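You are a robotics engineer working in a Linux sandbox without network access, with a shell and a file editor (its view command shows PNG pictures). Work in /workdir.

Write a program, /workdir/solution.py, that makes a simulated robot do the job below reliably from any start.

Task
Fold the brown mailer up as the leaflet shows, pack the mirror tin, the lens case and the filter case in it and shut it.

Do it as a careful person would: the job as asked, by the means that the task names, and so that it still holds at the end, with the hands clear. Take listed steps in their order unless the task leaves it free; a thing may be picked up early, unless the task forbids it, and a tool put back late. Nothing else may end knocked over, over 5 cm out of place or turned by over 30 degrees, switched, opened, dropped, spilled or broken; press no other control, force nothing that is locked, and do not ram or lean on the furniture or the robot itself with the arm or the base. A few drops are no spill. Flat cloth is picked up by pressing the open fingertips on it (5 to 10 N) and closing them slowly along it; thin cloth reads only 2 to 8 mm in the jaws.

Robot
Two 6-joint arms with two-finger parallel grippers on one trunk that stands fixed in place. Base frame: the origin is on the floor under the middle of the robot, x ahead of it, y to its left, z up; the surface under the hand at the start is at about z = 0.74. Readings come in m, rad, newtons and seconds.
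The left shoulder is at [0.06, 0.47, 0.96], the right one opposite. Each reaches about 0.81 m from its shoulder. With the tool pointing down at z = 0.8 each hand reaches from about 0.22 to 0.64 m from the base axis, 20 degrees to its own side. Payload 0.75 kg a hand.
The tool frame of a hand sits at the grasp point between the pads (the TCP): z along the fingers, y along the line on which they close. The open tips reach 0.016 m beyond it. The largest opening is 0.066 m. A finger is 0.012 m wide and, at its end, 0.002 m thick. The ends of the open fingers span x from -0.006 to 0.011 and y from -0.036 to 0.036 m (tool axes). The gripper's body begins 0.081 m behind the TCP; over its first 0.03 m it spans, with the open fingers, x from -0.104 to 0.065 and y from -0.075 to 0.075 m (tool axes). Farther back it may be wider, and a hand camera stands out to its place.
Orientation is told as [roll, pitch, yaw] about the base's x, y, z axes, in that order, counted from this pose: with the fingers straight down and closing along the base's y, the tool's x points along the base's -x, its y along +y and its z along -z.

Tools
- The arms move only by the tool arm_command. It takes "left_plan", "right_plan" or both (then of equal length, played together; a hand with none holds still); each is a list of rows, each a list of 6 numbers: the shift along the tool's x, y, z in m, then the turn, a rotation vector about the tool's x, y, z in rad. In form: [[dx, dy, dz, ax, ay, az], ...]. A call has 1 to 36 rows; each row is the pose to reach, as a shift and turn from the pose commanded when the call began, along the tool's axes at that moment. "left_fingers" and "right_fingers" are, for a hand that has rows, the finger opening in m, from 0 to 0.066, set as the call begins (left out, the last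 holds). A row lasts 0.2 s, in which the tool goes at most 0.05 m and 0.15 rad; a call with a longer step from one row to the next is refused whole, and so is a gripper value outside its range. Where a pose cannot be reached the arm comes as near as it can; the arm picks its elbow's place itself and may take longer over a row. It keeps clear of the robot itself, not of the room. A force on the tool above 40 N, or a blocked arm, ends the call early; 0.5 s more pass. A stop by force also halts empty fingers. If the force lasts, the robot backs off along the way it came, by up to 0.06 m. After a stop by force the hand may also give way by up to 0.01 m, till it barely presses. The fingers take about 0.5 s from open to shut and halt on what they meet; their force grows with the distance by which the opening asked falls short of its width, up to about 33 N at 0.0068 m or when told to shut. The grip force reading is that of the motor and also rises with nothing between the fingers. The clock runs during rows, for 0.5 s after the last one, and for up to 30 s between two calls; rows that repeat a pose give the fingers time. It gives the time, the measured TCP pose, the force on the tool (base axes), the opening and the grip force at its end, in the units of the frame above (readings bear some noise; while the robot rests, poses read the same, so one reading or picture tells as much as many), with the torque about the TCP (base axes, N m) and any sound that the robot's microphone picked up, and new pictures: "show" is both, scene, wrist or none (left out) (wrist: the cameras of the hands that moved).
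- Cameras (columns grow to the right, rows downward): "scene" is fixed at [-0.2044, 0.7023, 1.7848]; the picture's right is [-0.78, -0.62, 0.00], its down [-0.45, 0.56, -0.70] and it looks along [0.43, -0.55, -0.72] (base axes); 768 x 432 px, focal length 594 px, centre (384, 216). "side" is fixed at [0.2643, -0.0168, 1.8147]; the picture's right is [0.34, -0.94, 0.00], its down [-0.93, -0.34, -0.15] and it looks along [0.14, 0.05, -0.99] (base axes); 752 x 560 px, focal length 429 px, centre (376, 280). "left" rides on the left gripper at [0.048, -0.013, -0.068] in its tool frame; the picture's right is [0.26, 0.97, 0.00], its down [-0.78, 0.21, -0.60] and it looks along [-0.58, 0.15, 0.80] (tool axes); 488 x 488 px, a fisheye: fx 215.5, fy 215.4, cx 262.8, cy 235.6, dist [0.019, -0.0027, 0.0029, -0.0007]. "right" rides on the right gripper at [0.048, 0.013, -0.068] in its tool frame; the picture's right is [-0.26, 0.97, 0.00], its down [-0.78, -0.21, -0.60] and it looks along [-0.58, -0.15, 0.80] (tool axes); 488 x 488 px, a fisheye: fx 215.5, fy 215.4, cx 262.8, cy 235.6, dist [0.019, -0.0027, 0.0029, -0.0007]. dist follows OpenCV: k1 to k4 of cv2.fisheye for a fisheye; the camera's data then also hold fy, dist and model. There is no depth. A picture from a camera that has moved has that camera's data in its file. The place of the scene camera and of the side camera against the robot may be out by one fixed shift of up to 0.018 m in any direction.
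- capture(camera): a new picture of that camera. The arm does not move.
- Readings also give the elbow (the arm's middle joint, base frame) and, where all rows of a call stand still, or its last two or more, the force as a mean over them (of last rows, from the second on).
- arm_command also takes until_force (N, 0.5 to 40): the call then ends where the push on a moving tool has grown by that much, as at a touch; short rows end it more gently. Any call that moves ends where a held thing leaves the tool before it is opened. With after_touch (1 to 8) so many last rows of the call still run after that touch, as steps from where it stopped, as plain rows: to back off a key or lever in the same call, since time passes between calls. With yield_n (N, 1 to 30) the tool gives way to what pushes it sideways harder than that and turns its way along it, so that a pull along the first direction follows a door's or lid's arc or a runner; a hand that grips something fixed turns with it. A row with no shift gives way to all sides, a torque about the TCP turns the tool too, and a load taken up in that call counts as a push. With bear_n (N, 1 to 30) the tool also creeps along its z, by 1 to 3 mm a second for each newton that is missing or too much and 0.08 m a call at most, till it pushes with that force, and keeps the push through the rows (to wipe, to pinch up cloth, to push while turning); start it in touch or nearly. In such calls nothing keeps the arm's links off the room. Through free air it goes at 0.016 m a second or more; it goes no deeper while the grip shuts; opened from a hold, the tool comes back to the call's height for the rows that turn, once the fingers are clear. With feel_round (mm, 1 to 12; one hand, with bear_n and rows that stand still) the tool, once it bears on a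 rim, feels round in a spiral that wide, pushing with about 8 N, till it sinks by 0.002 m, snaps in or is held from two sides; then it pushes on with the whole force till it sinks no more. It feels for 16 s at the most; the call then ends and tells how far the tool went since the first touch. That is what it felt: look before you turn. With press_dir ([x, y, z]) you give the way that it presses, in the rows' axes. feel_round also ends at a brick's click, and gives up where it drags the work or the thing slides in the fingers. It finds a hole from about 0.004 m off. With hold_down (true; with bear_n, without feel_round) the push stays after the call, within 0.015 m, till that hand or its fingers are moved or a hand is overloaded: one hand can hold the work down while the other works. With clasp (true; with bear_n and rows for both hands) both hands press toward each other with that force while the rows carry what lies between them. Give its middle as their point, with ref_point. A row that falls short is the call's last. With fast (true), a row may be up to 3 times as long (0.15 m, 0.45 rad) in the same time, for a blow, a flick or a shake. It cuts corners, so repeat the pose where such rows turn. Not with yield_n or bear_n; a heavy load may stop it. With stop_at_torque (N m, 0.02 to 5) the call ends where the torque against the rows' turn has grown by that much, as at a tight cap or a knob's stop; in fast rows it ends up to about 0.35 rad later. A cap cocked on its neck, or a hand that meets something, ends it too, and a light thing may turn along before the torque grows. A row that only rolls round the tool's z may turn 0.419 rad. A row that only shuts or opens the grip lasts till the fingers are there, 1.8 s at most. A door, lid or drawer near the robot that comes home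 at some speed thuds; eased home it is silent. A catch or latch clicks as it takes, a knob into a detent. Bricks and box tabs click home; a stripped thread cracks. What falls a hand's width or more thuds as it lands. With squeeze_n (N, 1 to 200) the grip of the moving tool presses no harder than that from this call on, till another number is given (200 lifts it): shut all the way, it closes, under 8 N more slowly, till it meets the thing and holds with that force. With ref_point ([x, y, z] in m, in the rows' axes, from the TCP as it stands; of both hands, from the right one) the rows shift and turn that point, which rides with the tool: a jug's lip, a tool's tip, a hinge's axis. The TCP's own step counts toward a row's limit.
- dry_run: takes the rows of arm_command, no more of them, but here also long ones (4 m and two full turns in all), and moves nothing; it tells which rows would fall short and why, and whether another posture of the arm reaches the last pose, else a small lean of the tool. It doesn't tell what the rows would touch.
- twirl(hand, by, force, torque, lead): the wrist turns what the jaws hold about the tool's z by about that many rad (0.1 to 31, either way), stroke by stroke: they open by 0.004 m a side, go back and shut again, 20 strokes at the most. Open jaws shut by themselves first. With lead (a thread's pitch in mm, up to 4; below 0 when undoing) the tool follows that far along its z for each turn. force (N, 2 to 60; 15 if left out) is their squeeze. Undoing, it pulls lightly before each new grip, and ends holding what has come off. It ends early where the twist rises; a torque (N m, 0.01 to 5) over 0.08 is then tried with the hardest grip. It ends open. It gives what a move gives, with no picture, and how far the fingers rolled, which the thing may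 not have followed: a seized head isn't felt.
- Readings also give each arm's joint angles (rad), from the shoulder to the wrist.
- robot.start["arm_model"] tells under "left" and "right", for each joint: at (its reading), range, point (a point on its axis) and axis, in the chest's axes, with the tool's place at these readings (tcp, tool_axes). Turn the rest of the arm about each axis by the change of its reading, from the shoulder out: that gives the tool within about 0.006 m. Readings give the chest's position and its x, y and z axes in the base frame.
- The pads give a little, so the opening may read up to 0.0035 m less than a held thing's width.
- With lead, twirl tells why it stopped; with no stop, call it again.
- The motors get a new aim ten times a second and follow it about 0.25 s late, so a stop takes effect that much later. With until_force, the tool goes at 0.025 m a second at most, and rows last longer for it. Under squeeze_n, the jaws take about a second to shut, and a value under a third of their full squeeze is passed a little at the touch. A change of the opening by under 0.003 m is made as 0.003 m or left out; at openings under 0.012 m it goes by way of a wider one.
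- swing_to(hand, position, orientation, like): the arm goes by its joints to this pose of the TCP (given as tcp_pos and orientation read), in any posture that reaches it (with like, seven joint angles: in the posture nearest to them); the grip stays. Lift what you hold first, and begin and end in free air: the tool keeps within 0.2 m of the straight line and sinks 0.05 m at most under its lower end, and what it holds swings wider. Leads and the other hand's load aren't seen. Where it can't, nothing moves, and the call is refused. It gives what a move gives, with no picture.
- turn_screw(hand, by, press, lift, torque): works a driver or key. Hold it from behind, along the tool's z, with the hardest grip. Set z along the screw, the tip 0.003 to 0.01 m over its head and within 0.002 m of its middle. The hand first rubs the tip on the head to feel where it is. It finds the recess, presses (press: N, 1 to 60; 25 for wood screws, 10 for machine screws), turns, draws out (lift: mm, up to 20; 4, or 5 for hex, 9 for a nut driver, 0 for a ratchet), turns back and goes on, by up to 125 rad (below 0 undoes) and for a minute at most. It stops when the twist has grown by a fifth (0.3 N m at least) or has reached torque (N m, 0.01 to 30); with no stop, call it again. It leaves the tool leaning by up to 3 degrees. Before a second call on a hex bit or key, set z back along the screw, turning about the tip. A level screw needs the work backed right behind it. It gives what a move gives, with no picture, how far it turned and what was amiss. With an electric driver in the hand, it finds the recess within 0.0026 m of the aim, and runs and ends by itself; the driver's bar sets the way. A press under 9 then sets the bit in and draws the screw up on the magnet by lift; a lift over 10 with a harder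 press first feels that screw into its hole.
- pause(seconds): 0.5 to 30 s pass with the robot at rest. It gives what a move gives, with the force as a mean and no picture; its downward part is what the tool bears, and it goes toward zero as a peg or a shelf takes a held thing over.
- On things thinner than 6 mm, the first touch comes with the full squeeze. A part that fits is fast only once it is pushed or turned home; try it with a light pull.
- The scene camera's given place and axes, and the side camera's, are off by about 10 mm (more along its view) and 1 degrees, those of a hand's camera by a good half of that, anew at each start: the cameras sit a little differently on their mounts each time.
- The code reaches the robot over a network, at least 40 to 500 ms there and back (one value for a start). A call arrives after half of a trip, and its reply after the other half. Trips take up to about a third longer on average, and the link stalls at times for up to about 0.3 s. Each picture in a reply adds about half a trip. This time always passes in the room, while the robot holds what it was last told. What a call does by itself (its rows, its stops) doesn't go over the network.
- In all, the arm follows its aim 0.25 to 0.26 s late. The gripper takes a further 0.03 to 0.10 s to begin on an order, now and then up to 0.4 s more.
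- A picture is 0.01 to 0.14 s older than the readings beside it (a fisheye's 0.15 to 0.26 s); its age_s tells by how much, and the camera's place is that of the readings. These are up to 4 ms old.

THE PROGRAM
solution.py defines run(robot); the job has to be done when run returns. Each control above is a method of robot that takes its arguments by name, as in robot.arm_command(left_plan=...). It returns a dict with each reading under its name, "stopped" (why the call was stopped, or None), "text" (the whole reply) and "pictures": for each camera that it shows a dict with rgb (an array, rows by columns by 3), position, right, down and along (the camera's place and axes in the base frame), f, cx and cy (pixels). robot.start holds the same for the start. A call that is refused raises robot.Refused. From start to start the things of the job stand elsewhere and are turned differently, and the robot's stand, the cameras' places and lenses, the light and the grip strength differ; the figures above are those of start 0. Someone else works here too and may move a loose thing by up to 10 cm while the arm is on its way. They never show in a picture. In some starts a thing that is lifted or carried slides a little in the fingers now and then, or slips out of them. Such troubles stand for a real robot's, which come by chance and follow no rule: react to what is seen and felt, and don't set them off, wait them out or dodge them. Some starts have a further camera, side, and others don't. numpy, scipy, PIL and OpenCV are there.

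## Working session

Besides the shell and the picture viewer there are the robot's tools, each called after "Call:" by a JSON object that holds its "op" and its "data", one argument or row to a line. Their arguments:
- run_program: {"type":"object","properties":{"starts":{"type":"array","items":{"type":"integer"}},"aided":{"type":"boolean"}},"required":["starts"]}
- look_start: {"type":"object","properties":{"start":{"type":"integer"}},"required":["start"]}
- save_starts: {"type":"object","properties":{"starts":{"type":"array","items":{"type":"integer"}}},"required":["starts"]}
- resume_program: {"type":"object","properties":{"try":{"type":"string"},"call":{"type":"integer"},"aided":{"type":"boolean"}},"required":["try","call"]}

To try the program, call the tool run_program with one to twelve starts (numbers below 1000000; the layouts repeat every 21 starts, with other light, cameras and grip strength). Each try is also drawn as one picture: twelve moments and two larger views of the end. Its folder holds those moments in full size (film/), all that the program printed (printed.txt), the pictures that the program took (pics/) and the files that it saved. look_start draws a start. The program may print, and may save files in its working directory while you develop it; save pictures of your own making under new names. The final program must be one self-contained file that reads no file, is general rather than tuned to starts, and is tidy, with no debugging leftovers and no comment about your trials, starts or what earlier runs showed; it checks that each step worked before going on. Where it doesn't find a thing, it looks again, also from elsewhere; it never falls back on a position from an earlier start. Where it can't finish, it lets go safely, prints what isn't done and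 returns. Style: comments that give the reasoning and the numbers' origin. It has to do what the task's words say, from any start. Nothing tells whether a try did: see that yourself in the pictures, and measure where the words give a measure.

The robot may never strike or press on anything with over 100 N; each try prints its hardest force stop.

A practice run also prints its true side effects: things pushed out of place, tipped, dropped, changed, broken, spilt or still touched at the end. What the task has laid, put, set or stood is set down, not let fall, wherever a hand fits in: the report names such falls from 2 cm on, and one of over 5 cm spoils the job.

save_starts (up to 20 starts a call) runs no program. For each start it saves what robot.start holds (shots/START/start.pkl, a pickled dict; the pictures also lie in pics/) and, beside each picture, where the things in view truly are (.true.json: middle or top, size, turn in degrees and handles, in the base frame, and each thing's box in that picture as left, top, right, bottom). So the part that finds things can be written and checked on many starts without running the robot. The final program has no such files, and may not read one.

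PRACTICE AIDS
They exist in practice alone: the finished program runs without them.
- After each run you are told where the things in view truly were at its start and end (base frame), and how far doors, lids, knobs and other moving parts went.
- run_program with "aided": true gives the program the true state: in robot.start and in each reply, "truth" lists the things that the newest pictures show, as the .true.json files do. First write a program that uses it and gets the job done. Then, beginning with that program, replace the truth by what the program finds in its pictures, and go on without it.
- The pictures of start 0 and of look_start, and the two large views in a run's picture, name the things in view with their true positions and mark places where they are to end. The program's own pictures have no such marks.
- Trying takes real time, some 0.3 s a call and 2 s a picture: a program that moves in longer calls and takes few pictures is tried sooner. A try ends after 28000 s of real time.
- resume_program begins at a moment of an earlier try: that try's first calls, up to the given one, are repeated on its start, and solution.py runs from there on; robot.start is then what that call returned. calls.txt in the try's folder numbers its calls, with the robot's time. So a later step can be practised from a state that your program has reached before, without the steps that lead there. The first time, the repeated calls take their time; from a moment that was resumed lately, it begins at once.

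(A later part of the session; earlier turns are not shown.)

Call:
{"op": "resume_program", "data": {
  "try": "017_start9",
  "call": 35,
  "aided": true
}}

```text
start 9: the program crashed; ended at 152 s after 55 calls; force stops 0; side effects: optics mailer front is still touched; picture: runs/020_start9/film.png
truly, at the start (base frame, m): brown mailer middle [0.367, 0.065, 0.741], turned -97.0 degrees; mirror tin middle [0.365, 0.356, 0.748], turned 42.0 degrees; brown mailer inside top [0.371, 0.064, 0.743], turned -97.0 degrees; lens case middle [0.554, 0.258, 0.748], turned -77.0 degrees; filter case middle [0.257, -0.204, 0.748], turned 59.0 degrees; brown mailer right wall top middle [0.349, -0.089, 0.741], turned to -0.0 degrees (shut 90.0, open 0.0); brown mailer right outer wall middle [0.352, -0.057, 0.741], turned to -0.0 degrees (shut 90.0, open 0.0); brown mailer right inner wall middle [0.345, -0.12, 0.741], turned to -0.0 degrees (shut 90.0, open 0.0); brown mailer right front ear middle [0.275, -0.037, 0.741], turned to -0.0 degrees (shut 90.0, open 0.0); brown mailer right back ear middle [0.432, -0.056, 0.741], turned to 0.0 degrees (shut 90.0, open 0.0); brown mailer right lid wing middle [0.513, -0.056, 0.741], turned to 0.0 degrees (shut 90.0, open 0.0); brown mailer front wall middle [0.287, 0.074, 0.741], turned to 0.0 degrees (shut 90.0, open 0.0); brown mailer back wall middle [0.447, 0.055, 0.741], turned to -0.0 degrees (shut 90.0, open 0.0); brown mailer left inner wall middle [0.389, 0.25, 0.741], turned to -0.0 degrees (shut 90.0, open 0.0); brown mailer left wall top middle [0.385, 0.219, 0.741], turned to -0.0 degrees (shut 90.0, open 0.0); brown mailer lid middle [0.525, 0.046, 0.741], turned to -0.0 degrees (shut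 90.0, open 0.0)
truly, at the end (base frame, m): brown mailer middle [0.325, 0.003, 0.741], turned -92.0 degrees; mirror tin middle [0.365, 0.356, 0.748], turned 42.0 degrees; brown mailer inside top [0.329, 0.003, 0.743], turned -92.0 degrees; lens case middle [0.554, 0.258, 0.748], turned -77.0 degrees; filter case middle [0.362, -0.379, 0.748], turned 21.0 degrees; brown mailer front wall middle [0.245, 0.006, 0.741], turned to 0.0 degrees (shut 90.0, open 0.0); brown mailer left front ear middle [0.249, 0.118, 0.742], turned to 0.3 degrees (shut 90.0, open 0.0); brown mailer right front ear middle [0.242, -0.106, 0.742], turned to 0.1 degrees (shut 90.0, open 0.0); brown mailer left outer wall middle [0.329, 0.126, 0.742], turned to 0.0 degrees (shut 90.0, open 0.0); brown mailer right outer wall middle [0.321, -0.119, 0.742], turned to 0.0 degrees (shut 90.0, open 0.0); brown mailer right wall top middle [0.32, -0.151, 0.742], turned to 0.8 degrees (shut 90.0, open 0.0); brown mailer right inner wall middle [0.319, -0.183, 0.744], turned to 3.3 degrees (shut 90.0, open 0.0); brown mailer left wall top middle [0.33, 0.158, 0.742], turned to 2.6 degrees (shut 90.0, open 0.0); brown mailer back wall middle [0.405, 0.001, 0.742], turned to 0.0 degrees (shut 90.0, open 0.0); brown mailer left inner wall middle [0.331, 0.19, 0.744], turned to 1.0 degrees (shut 90.0, open 0.0); brown mailer left back ear middle [0.407, 0.113, 0.742], turned to 0.1 degrees (shut 90.0, open 0.0)
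truly, parts that move: brown mailer right wall top turns from 90 (shut) to 0 (open) degrees: -0 at the start, -0 to 15.2 on the way, 0.8 at the end; brown mailer right outer wall turns from 90 (shut) to 0 (open) degrees: -0 at the start, -0 to 0.2 on the way, 0 at the end; brown mailer right inner wall turns from 90 (shut) to 0 (open) degrees: -0 at the start, -0 to 17.1 on the way, 3.3 at the end; brown mailer right front ear turns from 90 (shut) to 0 (open) degrees: -0 at the start, -0 to 0.1 on the way, 0.1 at the end; brown mailer right back ear turns from 90 (shut) to 0 (open) degrees: 0 at the start, 0 to 0.2 on the way, 0.2 at the end; brown mailer right lid wing turns from 90 (shut) to 0 (open) degrees: 0 at the start, 0 to 36.3 on the way, 13.1 at the end; brown mailer front wall turns from 90 (shut) to 0 (open) degrees: 0 at the start, 0 to 0.3 on the way, 0 at the end; brown mailer back wall turns from 90 (shut) to 0 (open) degrees: -0 at the start, -0 to 0.2 on the way, 0 at the end
in r [131 170  -3] lag [ 0 -2 -3] F [13 -7  3] w66  ([0, 0, 2], -92.0, 0) 
 5 r [131 171  -2] lag [ 1 -1 -6] F [11 -3 -3] w66 rlw=1 ([0, 0, 2], -92.0, 0) 
 10 r [131 171   1] lag [ 1 -1 -7] F [ 8  0 -3] w66 rlw=4 ([0, 1, 2], -92.0, 0) 
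 15 r [131 170   6] lag [ 2 -1 -7] F [ 8  1 -4] w66 rlw=10 ([0, 1, 2], -92.0, 0) 
 20 r [130 171   9] lag [ 2 -1 -7] F [ 9  0 -2] w66 rlw=14 ([0, 1, 2], -92.0, 0) 
 25 r [129 171  13] lag [ 2 -1 -7] F [ 9  0 -2] w66 rlw=18 ([0, 1, 2], -92.0, 0) 
 30 r [129 171  15] lag [ 4 -1 -9] F [ 8  0 -2] w66 rlw=21 ([0, 1, 2], -92.0, 0) 
 35 r [125 171  22] lag [ 3 -1 -6] F [ 9 -1 -1] w66 rlw=29 ([0, 1, 2], -92.0, 0) 
 40 r [122 171  28] lag [ 1 -1 -3] F [10 -2  1] w66 rlw=36 ([0, 1, 2], -92.0, 0) 
right(82.2, 172) rlw=13
in l [134 171  -1] lag [ 3 -1 -2] F [16 -8  5] w66 rlw=13 ([0, 0, 2], -92.0, 0) 
top l [125 174  26] lag [ 5  2 -6] F [13 -4  4] w66 llw=35 rlw=13 ([1, 1, 2], -92.0, 0) 
left(82.2, 172) llw=13 rlw=13
in r [214  23  -1] lag [ 1 -2 -1] F [13 -4  2] w66  ([0, 0, 1], -92.0, 0) 
top r [206  24  30] lag [ 4 -1 -5] F [ 8  0 -1] w66 riw=17 rwt=15 ([0, 0, 1], -92.0, 0) 
right(158.4, 25) riw=3 rwt=1
in l [214 -25  -1] lag [ 1  0 -1] F [ 9 -3  4] w66 rwt=1 ([1, 1, 1], -92.0, 0) 
top l [205 -25  33] lag [ 3  0 -3] F [ 8  0 -2] w66 liw=16 lwt=16 rwt=1 ([1, 1, 1], -92.0, 0) 
left(158.4, -25) liw=1 lwt=3 rwt=1
Traceback (most recent call last):
  File "solution.py", line 509, in run
    b.mv(**{o: [G([*hold, 16], H), G([*hold, 5], H), G([*hold, 5], H, 0, [0, 0, -18])]}, step=.015)
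    ~~~~^^^^^^^^^^^^^^^^^^^^^^^^^^^^^^^^^^^^^^^^^^^^^^^^^^^^^^^^^^^^^^^^^^^^^^^^^^^^^^^^^^^^^^^^^^^
  File "solution.py", line 328, in mv
    if odd or r['stopped']: s.save(); raise RuntimeError('%d %s %s' % (len(s.log), odd, r['stopped']))
                                      ^^^^^^^^^^^^^^^^^^^^^^^^^^^^^^^^^^^^^^^^^^^^^^^^^^^^^^^^^^^^^^^^
RuntimeError: 55 ["left hand out of reach, approached as far as the arm can: row 7 (row 7: the arm would meet the robot's body; short by 0.014 m and 0.035 rad)"] None
```

```bash
cd /workdir && ls && ls dev runs && cat mk.py && cat dev/base.py dev/cam.py
```

```text
calib003.pkl
chk.py
dev
geom0.py
jl.py
lg.py
mk.py
mont.py
pics
runs
shots
showtruth.py
solution.py
start0
t1.py
t10.py
t11.py
t12.py
t13.py
t14.py
t15.py
t2.py
t3.py
t4.py
t5.py
t6.py
t7.py
t8.py
t9.py
v
dev:
base.py
cal.py
cam.py
ctl.py
e.py
e1.py
e10.py
e11.py
e2.py
e3.py
e4.py
e5.py
e6.py
e7.py
e8.py
e9.py
f1.py
flat.py
frame.py
model.py
sk0.py
sk1.py

runs:
002_start0
003_start19
003_start2
003_start5
004_start9
005_start9
006_start9
007_start3
007_start9
008_start9
009_start9
010_start9
011_start9
012_start9
013_start9
014_start9
015_start9
016_start3
016_start9
017_start9
018_start9
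019_start9
020_start9
import sys,pickle
# mk.py exp[,exp] [run call]   (call = number in calls.txt)
src=''.join(open(f'dev/{f}.py').read() for f in ('base','cam','flat','cal','ctl','model','frame'))
st=None; n=0
if len(sys.argv)>2:
    L=pickle.load(open(f'runs/{sys.argv[2]}/log.pkl','rb')); n=int(sys.argv[3])
    off=len(open(f'runs/{sys.argv[2]}/calls.txt').readlines())-len(L); assert n>off
    st=L[n-off-1][5]
src+='STATE = pickle.loads(%r)\nN0 = %d\n'%(pickle.dumps(st),n)
open('solution.py','w').write(src+''.join(open(f'dev/{f}.py').read() for f in sys.argv[1].split(',')))
import time, pickle, os
import numpy as np
from scipy.spatial.transform import Rotation as Rot
np.set_printoptions(precision=4, suppress=True, linewidth=200)
R0 = np.diag([-1.0, 1.0, -1.0])
def rot_of(rpy): return Rot.from_euler('xyz', rpy).as_matrix() @ R0
def rpy_of(R): return Rot.from_matrix(R @ R0).as_euler('xyz')
def rv(v): return Rot.from_rotvec(v).as_matrix()
def logR(R): return Rot.from_matrix(R).as_rotvec()
def unit(v):
    v = np.asarray(v, float); return v / np.linalg.norm(v)
def axes(z, y):
    z = unit(z); y = np.asarray(y, float); y = unit(y - z * (y @ z))
    return np.column_stack([np.cross(y, z), y, z])
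class Bot:
    def __init__(s, robot, cmd=None):
        s.r = robot; s.last = robot.start; s.log = []
        s.cmd = cmd or {h: s.pose(h) for h in ('left', 'right')}
    def pose(s, h): return np.array(s.last[h + '_tcp_pos']), rot_of(s.last[h + '_orientation'])
    def call(s, name, **k):
        t = time.time(); r = getattr(s.r, name)(**k)
        if 'left_tcp_pos' in r: s.last = r
        s.log.append((name, k, {a: b for a, b in r.items() if a != 'pictures'}, dict(s.cmd), time.time() - t))
        return r
    def save(s): pickle.dump(s.log, open('log.pkl', 'wb'))
    def go(s, left=None, right=None, step=0.03, turn=0.12, hold=0, **k):
        """left/right: lists of (p, R) waypoints of equal length"""
        W = {h: w if isinstance(w, list) else [w] for h, w in (('left', left), ('right', right)) if w is not None}
        n = len(next(iter(W.values()))); P = {h: [] for h in W}; prev = {h: s.cmd[h] for h in W}
        for i in range(n):
            m = 1
            for h in W:
                p, R = W[h][i]
                m = max(m, int(np.ceil(np.linalg.norm(p - prev[h][0]) / step - 1e-6)), int(np.ceil(np.linalg.norm(logR(prev[h][1].T @ R)) / turn - 1e-6)))
            for h in W:
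                p, R = W[h][i]; p = np.asarray(p, float); w = logR(prev[h][1].T @ R)
                P[h] += [(prev[h][0] + (p - prev[h][0]) * j / m, prev[h][1] @ rv(w * j / m)) for j in range(1, m + 1)]
                prev[h] = (p, R)
        for h in W: P[h] += [P[h][-1]] * hold
        N = len(next(iter(P.values())))
        for h in W:
            Q = [ik(h, *x) for x in P[h]]
            if any(q is None for q in Q): print('UNREACHABLE', h)
            elif min(q[4] for q in Q) < .15 or np.any(np.max(Q, 0) > QHI) or np.any(np.min(Q, 0) < QLO): print('RISKY', h, np.round(np.min(Q, 0), 2), np.round(np.max(Q, 0), 2))
        for a in range(0, N, 36):
            kk = dict(k)
            if a + 36 < N: kk.pop('show', None)
            for h in W:
                p0, Rc = s.cmd[h]
                kk[h + '_plan'] = [[float(x) for x in np.r_[Rc.T @ (p - p0), logR(Rc.T @ R)]] for p, R in P[h][a:a + 36]]
                s.cmd[h] = P[h][a:a + 36][-1]
            r = s.call('arm_command', **kk)
            odd = [x for x in r['text'].split('\n') if 'short' in x or 'reach' in x]
            if odd: print('SHORT', len(s.log), odd)
            if r['stopped']:
                print('STOPPED', r['stopped']); break
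        return r
    def err(s, h):
        p, R = s.pose(h); return (p - s.cmd[h][0]) * 1000, np.degrees(logR(R @ s.cmd[h][1].T))
    def rep(s, h, tag=''):
        e, a = s.err(h)
        print(tag, h, 't=%.1f' % s.last['time_s'], 'p', np.round(s.pose(h)[0] * 1000, 1), 'err', np.round(e, 1), np.round(a, 1), 'F', s.last[h + '_wrist_force'], 'w', s.last[h + '_grip_width'])
def truth(r): return {t['name'].replace('brown mailer ', ''): t for t in r.get('truth', [])} if not isinstance(r.get('truth'), dict) else {t['name'].replace('brown mailer ', ''): t for t in r['truth']['things']}
# ---- kinematics
SH = {'left': np.array([.06, .47, .96]), 'right': np.array([.06, -.47, .96])}
SG = {'left': -1.0, 'right': 1.0}
L1, A1, L2, L3 = 0.30585, 0.1958, 0.3, 0.2
def Rx(a): c, s = np.cos(a), np.sin(a); return np.array([[1, 0, 0], [0, c, -s], [0, s, c]])
def Ry(a): c, s = np.cos(a), np.sin(a); return np.array([[c, 0, s], [0, 1, 0], [-s, 0, c]])
def Rz(a): c, s = np.cos(a), np.sin(a); return np.array([[c, -s, 0], [s, c, 0], [0, 0, 1]])
RT = np.array([[0, 0, 1.], [0, 1, 0], [-1, 0, 0]])
def fk(h, q):
    """q: six angles"""
    g = SG[h]; R = Rz(g * q[0]); e = SH[h] + R @ Ry(q[1] + A1) @ [0, 0, L1]
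    R = R @ Ry(q[1] + q[2] - np.pi / 2); w = e + R[:, 0] * L2
    R = R @ Rx(g * q[3]) @ Ry(q[4]) @ Rx(g * q[5])
    return w + R[:, 0] * L3, R @ RT
def ik(h, p, R, flip=False):
    g = SG[h]; d = p - R[:, 2] * L3 - SH[h]; r = np.hypot(d[0], d[1]); D = np.linalg.norm(d)
    if D > L1 + L2: return None
    az = np.arctan2(d[1], d[0]); a = np.arccos((L1**2 + D * D - L2**2) / (2 * L1 * D)); b = np.arccos((L2**2 + D * D - L1**2) / (2 * L2 * D))
    el = np.arctan2(d[2], r); q1 = np.pi / 2 - el - a - A1; fp = b - el
    M = (Rz(az) @ Ry(fp)).T @ R @ RT.T
    q4 = np.arccos(np.clip(M[0, 0], -1, 1)); q3 = np.arctan2(M[1, 0], -M[2, 0]); q5 = np.arctan2(M[0, 1], M[0, 2])
    if flip: q4 = -q4; q3 -= np.pi * np.sign(q3); q5 -= np.pi * np.sign(q5)
    return np.array([g * az, q1, fp - q1 + np.pi / 2, g * q3, q4, g * q5])
QLO = np.array([-3.054, -1.815, .035, -3.054, -1.83, -3.054]); QHI = np.array([3.054, 1.2217, 3.1067, 3.054, 2.199, 3.054])
def ok(h, p, R, m=0.05):
    q = ik(h, p, R); return q is not None and np.all(q > QLO + m) and np.all(q < QHI - m)
def joints(r, h): return np.delete(np.array(r[h + '_joint angles']), 2)
def jac(h, q):
    g = SG[h]; R = Rz(g * q[0]); e = SH[h] + R @ Ry(q[1] + A1) @ [0, 0, L1]
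    R2 = R @ Ry(q[1] + q[2] - np.pi / 2); w = e + R2[:, 0] * L2
    R3 = R2 @ Rx(g * q[3]); x = (R3 @ Ry(q[4]))[:, 0]
    ax = np.array([[0, 0, g], R[:, 1], R[:, 1], g * R2[:, 0], R3[:, 1], g * x])
    return np.vstack([np.cross(ax, w + x * L3 - np.array([SH[h], SH[h], e, w, w, w])).T, ax.T])
import json, numpy as np, cv2
from PIL import Image
def load(png):
    c = json.load(open(png[:-4] + '.json')); c['rgb'] = np.array(Image.open(png).convert('RGB'))
    for k in ('position', 'right', 'down', 'along'): c[k] = np.array(c[k], float)
    return c
def campose(c):
    R = np.column_stack([c['right'], c['down'], c['along']]); u, _, v = np.linalg.svd(R)
    return np.array(c['position'], float), u @ v
def proj_c(c, Q):
    if 'dist' in c:
        r = np.hypot(Q[..., 0], Q[..., 1]) + 1e-12; t = np.arctan2(r, Q[..., 2]); k = c['dist']; t2 = t * t
        d = t * (1 + t2 * (k[0] + t2 * (k[1] + t2 * (k[2] + t2 * k[3])))) / r
        return np.stack([c['f'] * d * Q[..., 0] + c['cx'], c['fy'] * d * Q[..., 1] + c['cy']], -1)
    return np.stack([c['f'] * Q[..., 0] / Q[..., 2] + c['cx'], c['f'] * Q[..., 1] / Q[..., 2] + c['cy']], -1)
def proj(c, P, pose=None):
    p, R = pose or campose(c)
    return proj_c(c, (np.asarray(P) - p) @ R)
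def rectify(c, centre, yaw, pose=None, res=0.0005, box=(-.24, .24, -.13, .28), z=.743):
    xs = np.arange(box[0], box[1], res); ys = np.arange(box[3], box[2], -res)
    X, Y = np.meshgrid(xs, ys); co, si = np.cos(yaw), np.sin(yaw)
    P = np.stack([centre[0] + co * X - si * Y, centre[1] + si * X + co * Y, np.full_like(X, z)], -1)
    uv = proj(c, P, pose).astype(np.float32)
    return cv2.remap(c['rgb'], uv[..., 0], uv[..., 1], cv2.INTER_CUBIC)
```

```bash
cd /workdir && cat dev/ctl.py dev/model.py dev/frame.py
```

```text
HANDS = ('left', 'right')
STIFF = A([160., 250, 250, 100, 150, 100])
class Arm:
    def __init__(s, h):
        s.h = h; s.x = np.zeros(12); s.cmd = None; s.goal = None; s.side = np.zeros(6); s.bias = np.zeros(6); s.obs = []; s.push = np.zeros(3)
    def slack(s, q):
        """(middle, half width) of the lag of each joint"""
        J = jac(s.h, q); R = fk(s.h, q)[1]
        g = J[2] + np.cross(J[3:].T, -.13 * R[:, 2])[:, 2]
        return s.bias + np.radians(A([0, 0, .33, 0, 0, 0]) - A([0, 3., 0, 6.5, 5.3, 0]) * g), np.radians([.17, .3 + 1.8 * abs(g[1]), .45, .25, .27, .25])
    add = Cal.add
class Rig:
    def __init__(s, robot, state=None):
        s.r = robot; s.last = robot.start; s.log = []; s.arm = {h: Arm(h) for h in HANDS}; s.extra = {}
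        if state:
            for h in HANDS: s.arm[h].__dict__.update(state[h])
            s.extra = state['extra']
    def state(s):
        return pickle.loads(pickle.dumps(dict({h: s.arm[h].__dict__ for h in HANDS}, extra=s.extra)))
    def call(s, name, **k):
        r = getattr(s.r, name)(**k)
        if 'left_tcp_pos' in r: s.last = r
        s.log.append([name, k, {a: b for a, b in r.items() if a != 'pictures'}, {h: s.arm[h].cmd for h in HANDS}, 0, s.state()])
        return r
    def save(s): pickle.dump(s.log, open('log.pkl', 'wb'))
    def q(s, h): return joints(s.last, h)
    def pose(s, h): return np.array(s.last[h + '_tcp_pos']), rot_of(s.last[h + '_orientation'])
    def true(s, h): return fk(h, s.q(h) + s.arm[h].x[:6])
    def err(s, h):
        p, R = s.true(h); g = s.arm[h].goal; return (p - g[0]) * 1000, np.degrees(logR(R @ g[1].T))
    def swing(s, h, p, R):
        a = s.arm[h]; a.cmd = (A(p, float), R); a.goal = fk(h, ik(h, *a.cmd) + a.x[:6])
        return s.call('swing_to', hand=h, position=[float(v) for v in p], orientation=[float(v) for v in rpy_of(R)])
    def path(s, h, w, joint, step, turn):
        a = s.arm[h]; prev = a.goal; out = []
        for p, R, *_ in w:
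            p = A(p, float)
            if joint:
                q0, q1 = ik(h, *prev), ik(h, p, R); f = lambda u, q0=q0, q1=q1: fk(h, q0 + (q1 - q0) * u)
            else:
                f = lambda u, prev=prev, p=p, d=logR(prev[1].T @ R): (prev[0] + (p - prev[0]) * u, prev[1] @ rv(d * u))
            S = [f(u) for u in np.linspace(0, 1, 5)]
            n = max(sum(np.linalg.norm(b[0] - c[0]) for b, c in zip(S, S[1:])) / step, sum(np.linalg.norm(logR(b[1].T @ c[1])) for b, c in zip(S, S[1:])) / turn)
            out.append((f, max(1, int(np.ceil(n - 1e-6))))); prev = (p, R)
        return out
    def mv(s, left=None, right=None, step=.02, turn=.12, joint=False, hold=0, free=False, push={}, **k):
        W = {h: w if isinstance(w, list) else [w] for h, w in zip(HANDS, (left, right)) if w is not None}
        legs = {h: s.path(h, W[h], joint, step, turn) for h in W}; U = {}
        counts = np.max([[n for f, n in legs[h]] for h in W], 0)
        for h in W:
            a = s.arm[h]; q = s.q(h); u = ik(h, *a.cmd); mid, half = a.slack(q); side = np.clip((u + mid - q) / half, -1, 1); U[h] = [u]
            for (f, _), n, w in zip(legs[h], counts, W[h]):
                f0 = a.push; a.push = A(w[2] if len(w) > 2 else push.get(h, (0, 0, 0)), float)
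                for i in range(1, n + 1):
                    q1 = ik(h, *f(i / n))
                    if q1 is None: raise ValueError('out of reach %s %s' % (h, f(i / n)[0]))
                    q1 = q1 - a.x[:6]; side = np.clip(side + (q1 - q) / np.radians(.06), -1, 1); q = q1
                    give = jac(h, q)[:3].T @ (f0 + (a.push - f0) * i / n) / STIFF
                    mid, half = a.slack(q); U[h].append(q - mid + half * side + give)
            Q = A(U[h])
            if Q[:, 4].min() < .12 or np.any(Q.max(0) > QHI) or np.any(Q.min(0) < QLO): print('RISKY', h, np.round(Q.min(0), 2), np.round(Q.max(0), 2))
            a.goal = (A(W[h][-1][0], float), W[h][-1][1]); a.side = side
        P = {h: [] for h in W}
        for i in range(sum(counts)):
            m = 1
            for h in W:
                (p0, Ra), (p1, Rb) = fk(h, U[h][i]), fk(h, U[h][i + 1])
                m = max(m, int(np.ceil(np.linalg.norm(p1 - p0) / .047)), int(np.ceil(np.linalg.norm(logR(Ra.T @ Rb)) / .142)))
            for h in W: P[h] += [fk(h, U[h][i] + (U[h][i + 1] - U[h][i]) * j / m) for j in range(1, m + 1)]
        for h in W: P[h] += [P[h][-1]] * hold
        N = len(P[h])
        for i in range(0, N, 36):
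            kk = dict(k)
            if i + 36 < N: kk.pop('show', None)
            for h in W:
                p0, Rc = s.arm[h].cmd
                kk[h + '_plan'] = [[float(x) for x in np.r_[Rc.T @ (p - p0), logR(Rc.T @ R)]] for p, R in P[h][i:i + 36]]
                s.arm[h].cmd = P[h][i:i + 36][-1]
            r = s.call('arm_command', **kk)
            odd = [x for x in r['text'].split('\n') if 'short' in x or 'reach' in x]
            if odd or r['stopped']: s.save(); raise RuntimeError('%d %s %s' % (len(s.log), odd, r['stopped']))
        if free:
            for h in W:
                a = s.arm[h]; e = s.q(h) + a.x[:6] - ik(h, *a.goal); a.bias += .35 * np.clip(e, -.01, .01) * (abs(a.side) > .99)
            s.log[-1][5] = s.state()
        return r
    def calibrate(s, c0, yaw):
        park = {'left': (A([.3, .38, 1.0]), R0), 'right': (A([.3, -.38, 1.0]), R0)}
        for h in HANDS: s.swing(h, *park[h])
        B = Rz(yaw); c0 = A([c0[0], c0[1], .743])
        for h in ('right', 'left'):
            for az, tilt, roll, d in ((1.0, .2, -1.2, .13), (1.7, .7, -1.2, .13), (1.7, .7, 0, .13), (1.2, .25, 0, .13), (.2, .4, .8, .13)):
                az *= SG[h]; R = Rz(az) @ Ry(-tilt) @ Rz(roll * SG[h]) @ R0
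                p = c0 + [.02, 0, 0] - R[:, 2] * d + R[:, 0] * .02; p[1] += -SG[h] * .04 - c0[1]
                r = s.mv(**{h: (p, R)}, hold=1, show='wrist', joint=True, step=.04, free=True); print(np.round(s.err(h)[0], 1), np.round(np.degrees(s.q(h) + s.arm[h].x[:6] - ik(h, *s.arm[h].goal)), 1))
                c = r['pictures'][h]; p, R = campose(c)
                p1, R1, I = fit_flat(c, B.T @ (p - c0), B.T @ R)
                s.arm[h].add(h, joints(r, h), p, R, c0 + B @ p1, B @ R1); s.arm[h].goal = s.true(h)
            s.mv(**{h: park[h]}, joint=True, step=.04, free=True); print(h, np.round(np.degrees(s.arm[h].x[:6]), 1), np.round(s.arm[h].x[6:9] * 1e3, 1), np.round(np.degrees(s.arm[h].bias), 1))
def box_frame(b):
    T = truth(b.last); m = T['brown mailer']; c = A(m['centre']); yaw = np.radians(m['yaw'])
    return Frame(c, yaw)
def chisel(out, e, k=1):
    """open hand whose lower finger (side -k) points inward (against out, deg in the blank frame) at elevation e"""
    o = np.r_[cs(out), 0]; c, s = cs(e)
    return axes(-o * c - [0, 0, s], k * (-o * s + [0, 0, c]))
def mirror(poly): return [(-x, y) for x, y in poly][::-1]
def sym(half): return half + mirror(half)
EAR = [(90, 54.5), (135, 54.5), (136.8, 57), (136.8, 91.3), (111, 104.5), (90, 109.2)]
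# name: parent, a point on the crease, the direction across it, outline
PANELS = {
    'base': (None, None, None, sym([(93.4, -51.5), (93.4, 51.5)])),
    'front': ('base', (0, -51.5), (0, -1), sym([(.01, -100), (5, -101.5), (8.3, -105), (9.5, -109.2), (90, -109.2), (90, -51.5)])),
    'back': ('base', (0, 51.5), (0, 1), sym([(90, 51.5), (90, 109.2)])),
    'lid': ('back', (0, 109.2), (0, 1), sym([(82.2, 109.2), (82.2, 209.1)])),
    'tuck': ('lid', (0, 209.1), (0, 1), sym([(77, 209.1), (77, 240), (74.4, 249.7), (67.5, 256.6), (58, 259.7)]))}
for _n, _s in (('R', 1), ('L', -1)):
    _f = (lambda p: p) if _s > 0 else mirror
    PANELS.update({
        'fear' + _n: ('front', (90 * _s, -80), (_s, 0), _f([(x, -y) for x, y in EAR][::-1])),
        'bear' + _n: ('back', (90 * _s, 80), (_s, 0), _f(EAR)),
        'wing' + _n: ('lid', (82.2 * _s, 160), (_s, 0), _f([(82.2, 110.5), (95, 114), (110, 126), (123.3, 142.5), (130.2, 160), (130.6, 170), (130, 184.3), (82.2, 201.8)])),
        'outer' + _n: ('base', (93.4 * _s, 0), (_s, 0), _f([(93.4, -52.4), (151.3, -52.4), (151.3, 52.4), (93.4, 52.4)])),
        'top' + _n: ('outer' + _n, (151.3 * _s, 0), (_s, 0), _f([(151.3, -48.4), (158.4, -48.4), (158.4, 48.4), (151.3, 48.4)])),
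        'inner' + _n: ('top' + _n, (158.4 * _s, 0), (_s, 0), _f([(158.4, -48.4), (213, -45.2), (213, 45.2), (158.4, 48.4)]))})
def placed(ang):
    """panel -> (R, t): flat point (x, y, 0 = mid-plane; mm) to the box frame (z over the table)"""
    T = {}
    for n, (par, at, out, _) in PANELS.items():
        if par is None: T[n] = (np.eye(3), A([0, 0, 1.5])); continue
        R = rv(A([out[1], -out[0], 0.]) * np.radians(ang.get(n, 0))); a = A([*at, 0.]); Rp, tp = T[par]
        T[n] = (Rp @ R, Rp @ (a - R @ a) + tp)
    return T
def on(ang, n, x, y, z=0):
    R, t = placed(ang)[n]; return R @ A([x, y, z], float) + t
def hexa(c, n=(5, 5, 5)):
    """surface points of a hexahedron given by two rectangles (x0,x1,y0,y1,z)"""
    U = np.stack(np.meshgrid(*[np.linspace(0, 1, k) for k in n], indexing='ij'), -1).reshape(-1, 3); U = U[((U == 0) | (U == 1)).any(1)]
    r = A(c[0]) * (1 - U[:, 2:]) + A(c[1]) * U[:, 2:]
    return np.c_[r[:, 0] + (r[:, 1] - r[:, 0]) * U[:, 0], r[:, 2] + (r[:, 3] - r[:, 2]) * U[:, 1], r[:, 4]]
def hand_parts(h, w):
    g = w * 500; s = 1 if h == 'right' else -1; P = {}
    f = np.vstack([hexa(((-1.2, 8.5, g, g + 2.2, 16), (-17.2, 18, g + 4.3, g + 21.4, -30)), (4, 3, 12)), hexa(((-17.2, 18, g + 4.3, g + 21.4, -30), (-27, 30, g + 7, g + 33, -60)), (5, 4, 5)), hexa(((-27, 30, g + 7, g + 33, -60), (-22, 22, g + 5, g + 36, -81)), (5, 4, 3))])
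    P['f+'] = f; P['f-'] = f * [1, -1, 1]
    P['rail'] = hexa(((-32, 28, -75, 75, -81), (-32, 28, -75, 75, -113)), (7, 15, 4))
    P['body'] = hexa(((-30, 30, -35, 35, -113), (-30, 30, -35, 35, -215)), (5, 5, 9))
    P['d405'] = np.vstack([hexa(((-104, -62, -22, 22, -100), (-98, -56, -22, 22, -138)), (6, 6, 5)), hexa(((-62, -30, -14, 14, -115), (-62, -30, -14, 14, -140)), (4, 3, 3))])
    P['fish'] = hexa(((36, 65, 13 * s - 14, 13 * s + 14, -62), (36, 65, 13 * s - 14, 13 * s + 14, -92)), (5, 5, 5))
    return P
OTHER = {'left': 'right', 'right': 'left'}
def aim(az, el, roll=0.):
    """tool axes: the wrist lies toward az (deg), el over the table; roll 0 has the fisheye beneath"""
    (ca, sa), (ce, se) = cs(az), cs(el)
    z = -A([ce * ca, ce * sa, se]); x = A([se * ca, se * sa, -ce])
    return np.column_stack([x, np.cross(z, x), z]) @ Rz(np.radians(roll))
class Side:
    """the box frame as one hand sees it: mm, x toward its own side, y toward the lid, z over the table"""
    def __init__(s, box, h):
        s.h = h; s.c = A([box[0], box[1], .74]); s.m = SG[h]; s.B = Rz(box[2]) @ np.diag([s.m, 1, 1])
    def __call__(s, p, R, off=0., push=(0, 0, 0)):
        """off: the fingertip meant lies so far along the tool's y"""
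        return s.c + s.B @ (A(p, float) - R @ [3.6, off, 16]) / 1000, s.B @ R @ np.diag([1, s.m, 1]), s.B @ A(push, float)
    def where(s, pose, off=0.):
        return s.B.T @ ((pose[0] - s.c) * 1000 + pose[1] @ [3.6, off * s.m, 16])
def true_box(b):
    m = truth(b.last)['brown mailer']; return A([m['centre'][0], m['centre'][1], np.radians(m['yaw'])])
def tell(b, F, tag, off=0.):
    h = F.h; m = truth(b.last).get('brown mailer')
    print(tag, h[0], np.round(F.where(b.true(h), off)).astype(int), 'lag', np.round(F.B.T @ b.err(h)[0]).astype(int), 'F', np.round(F.B.T @ b.last[h + '_wrist_force']).astype(int), 'w%.0f' % (b.last[h + '_grip_width'] * 1e3), angles(b.last),
          (np.round(F.B.T @ (m['centre'] - F.c) * 1e3).astype(int).tolist(), m['yaw'], m['tilt']) if m else '', b.last.get('sound', ''))
```

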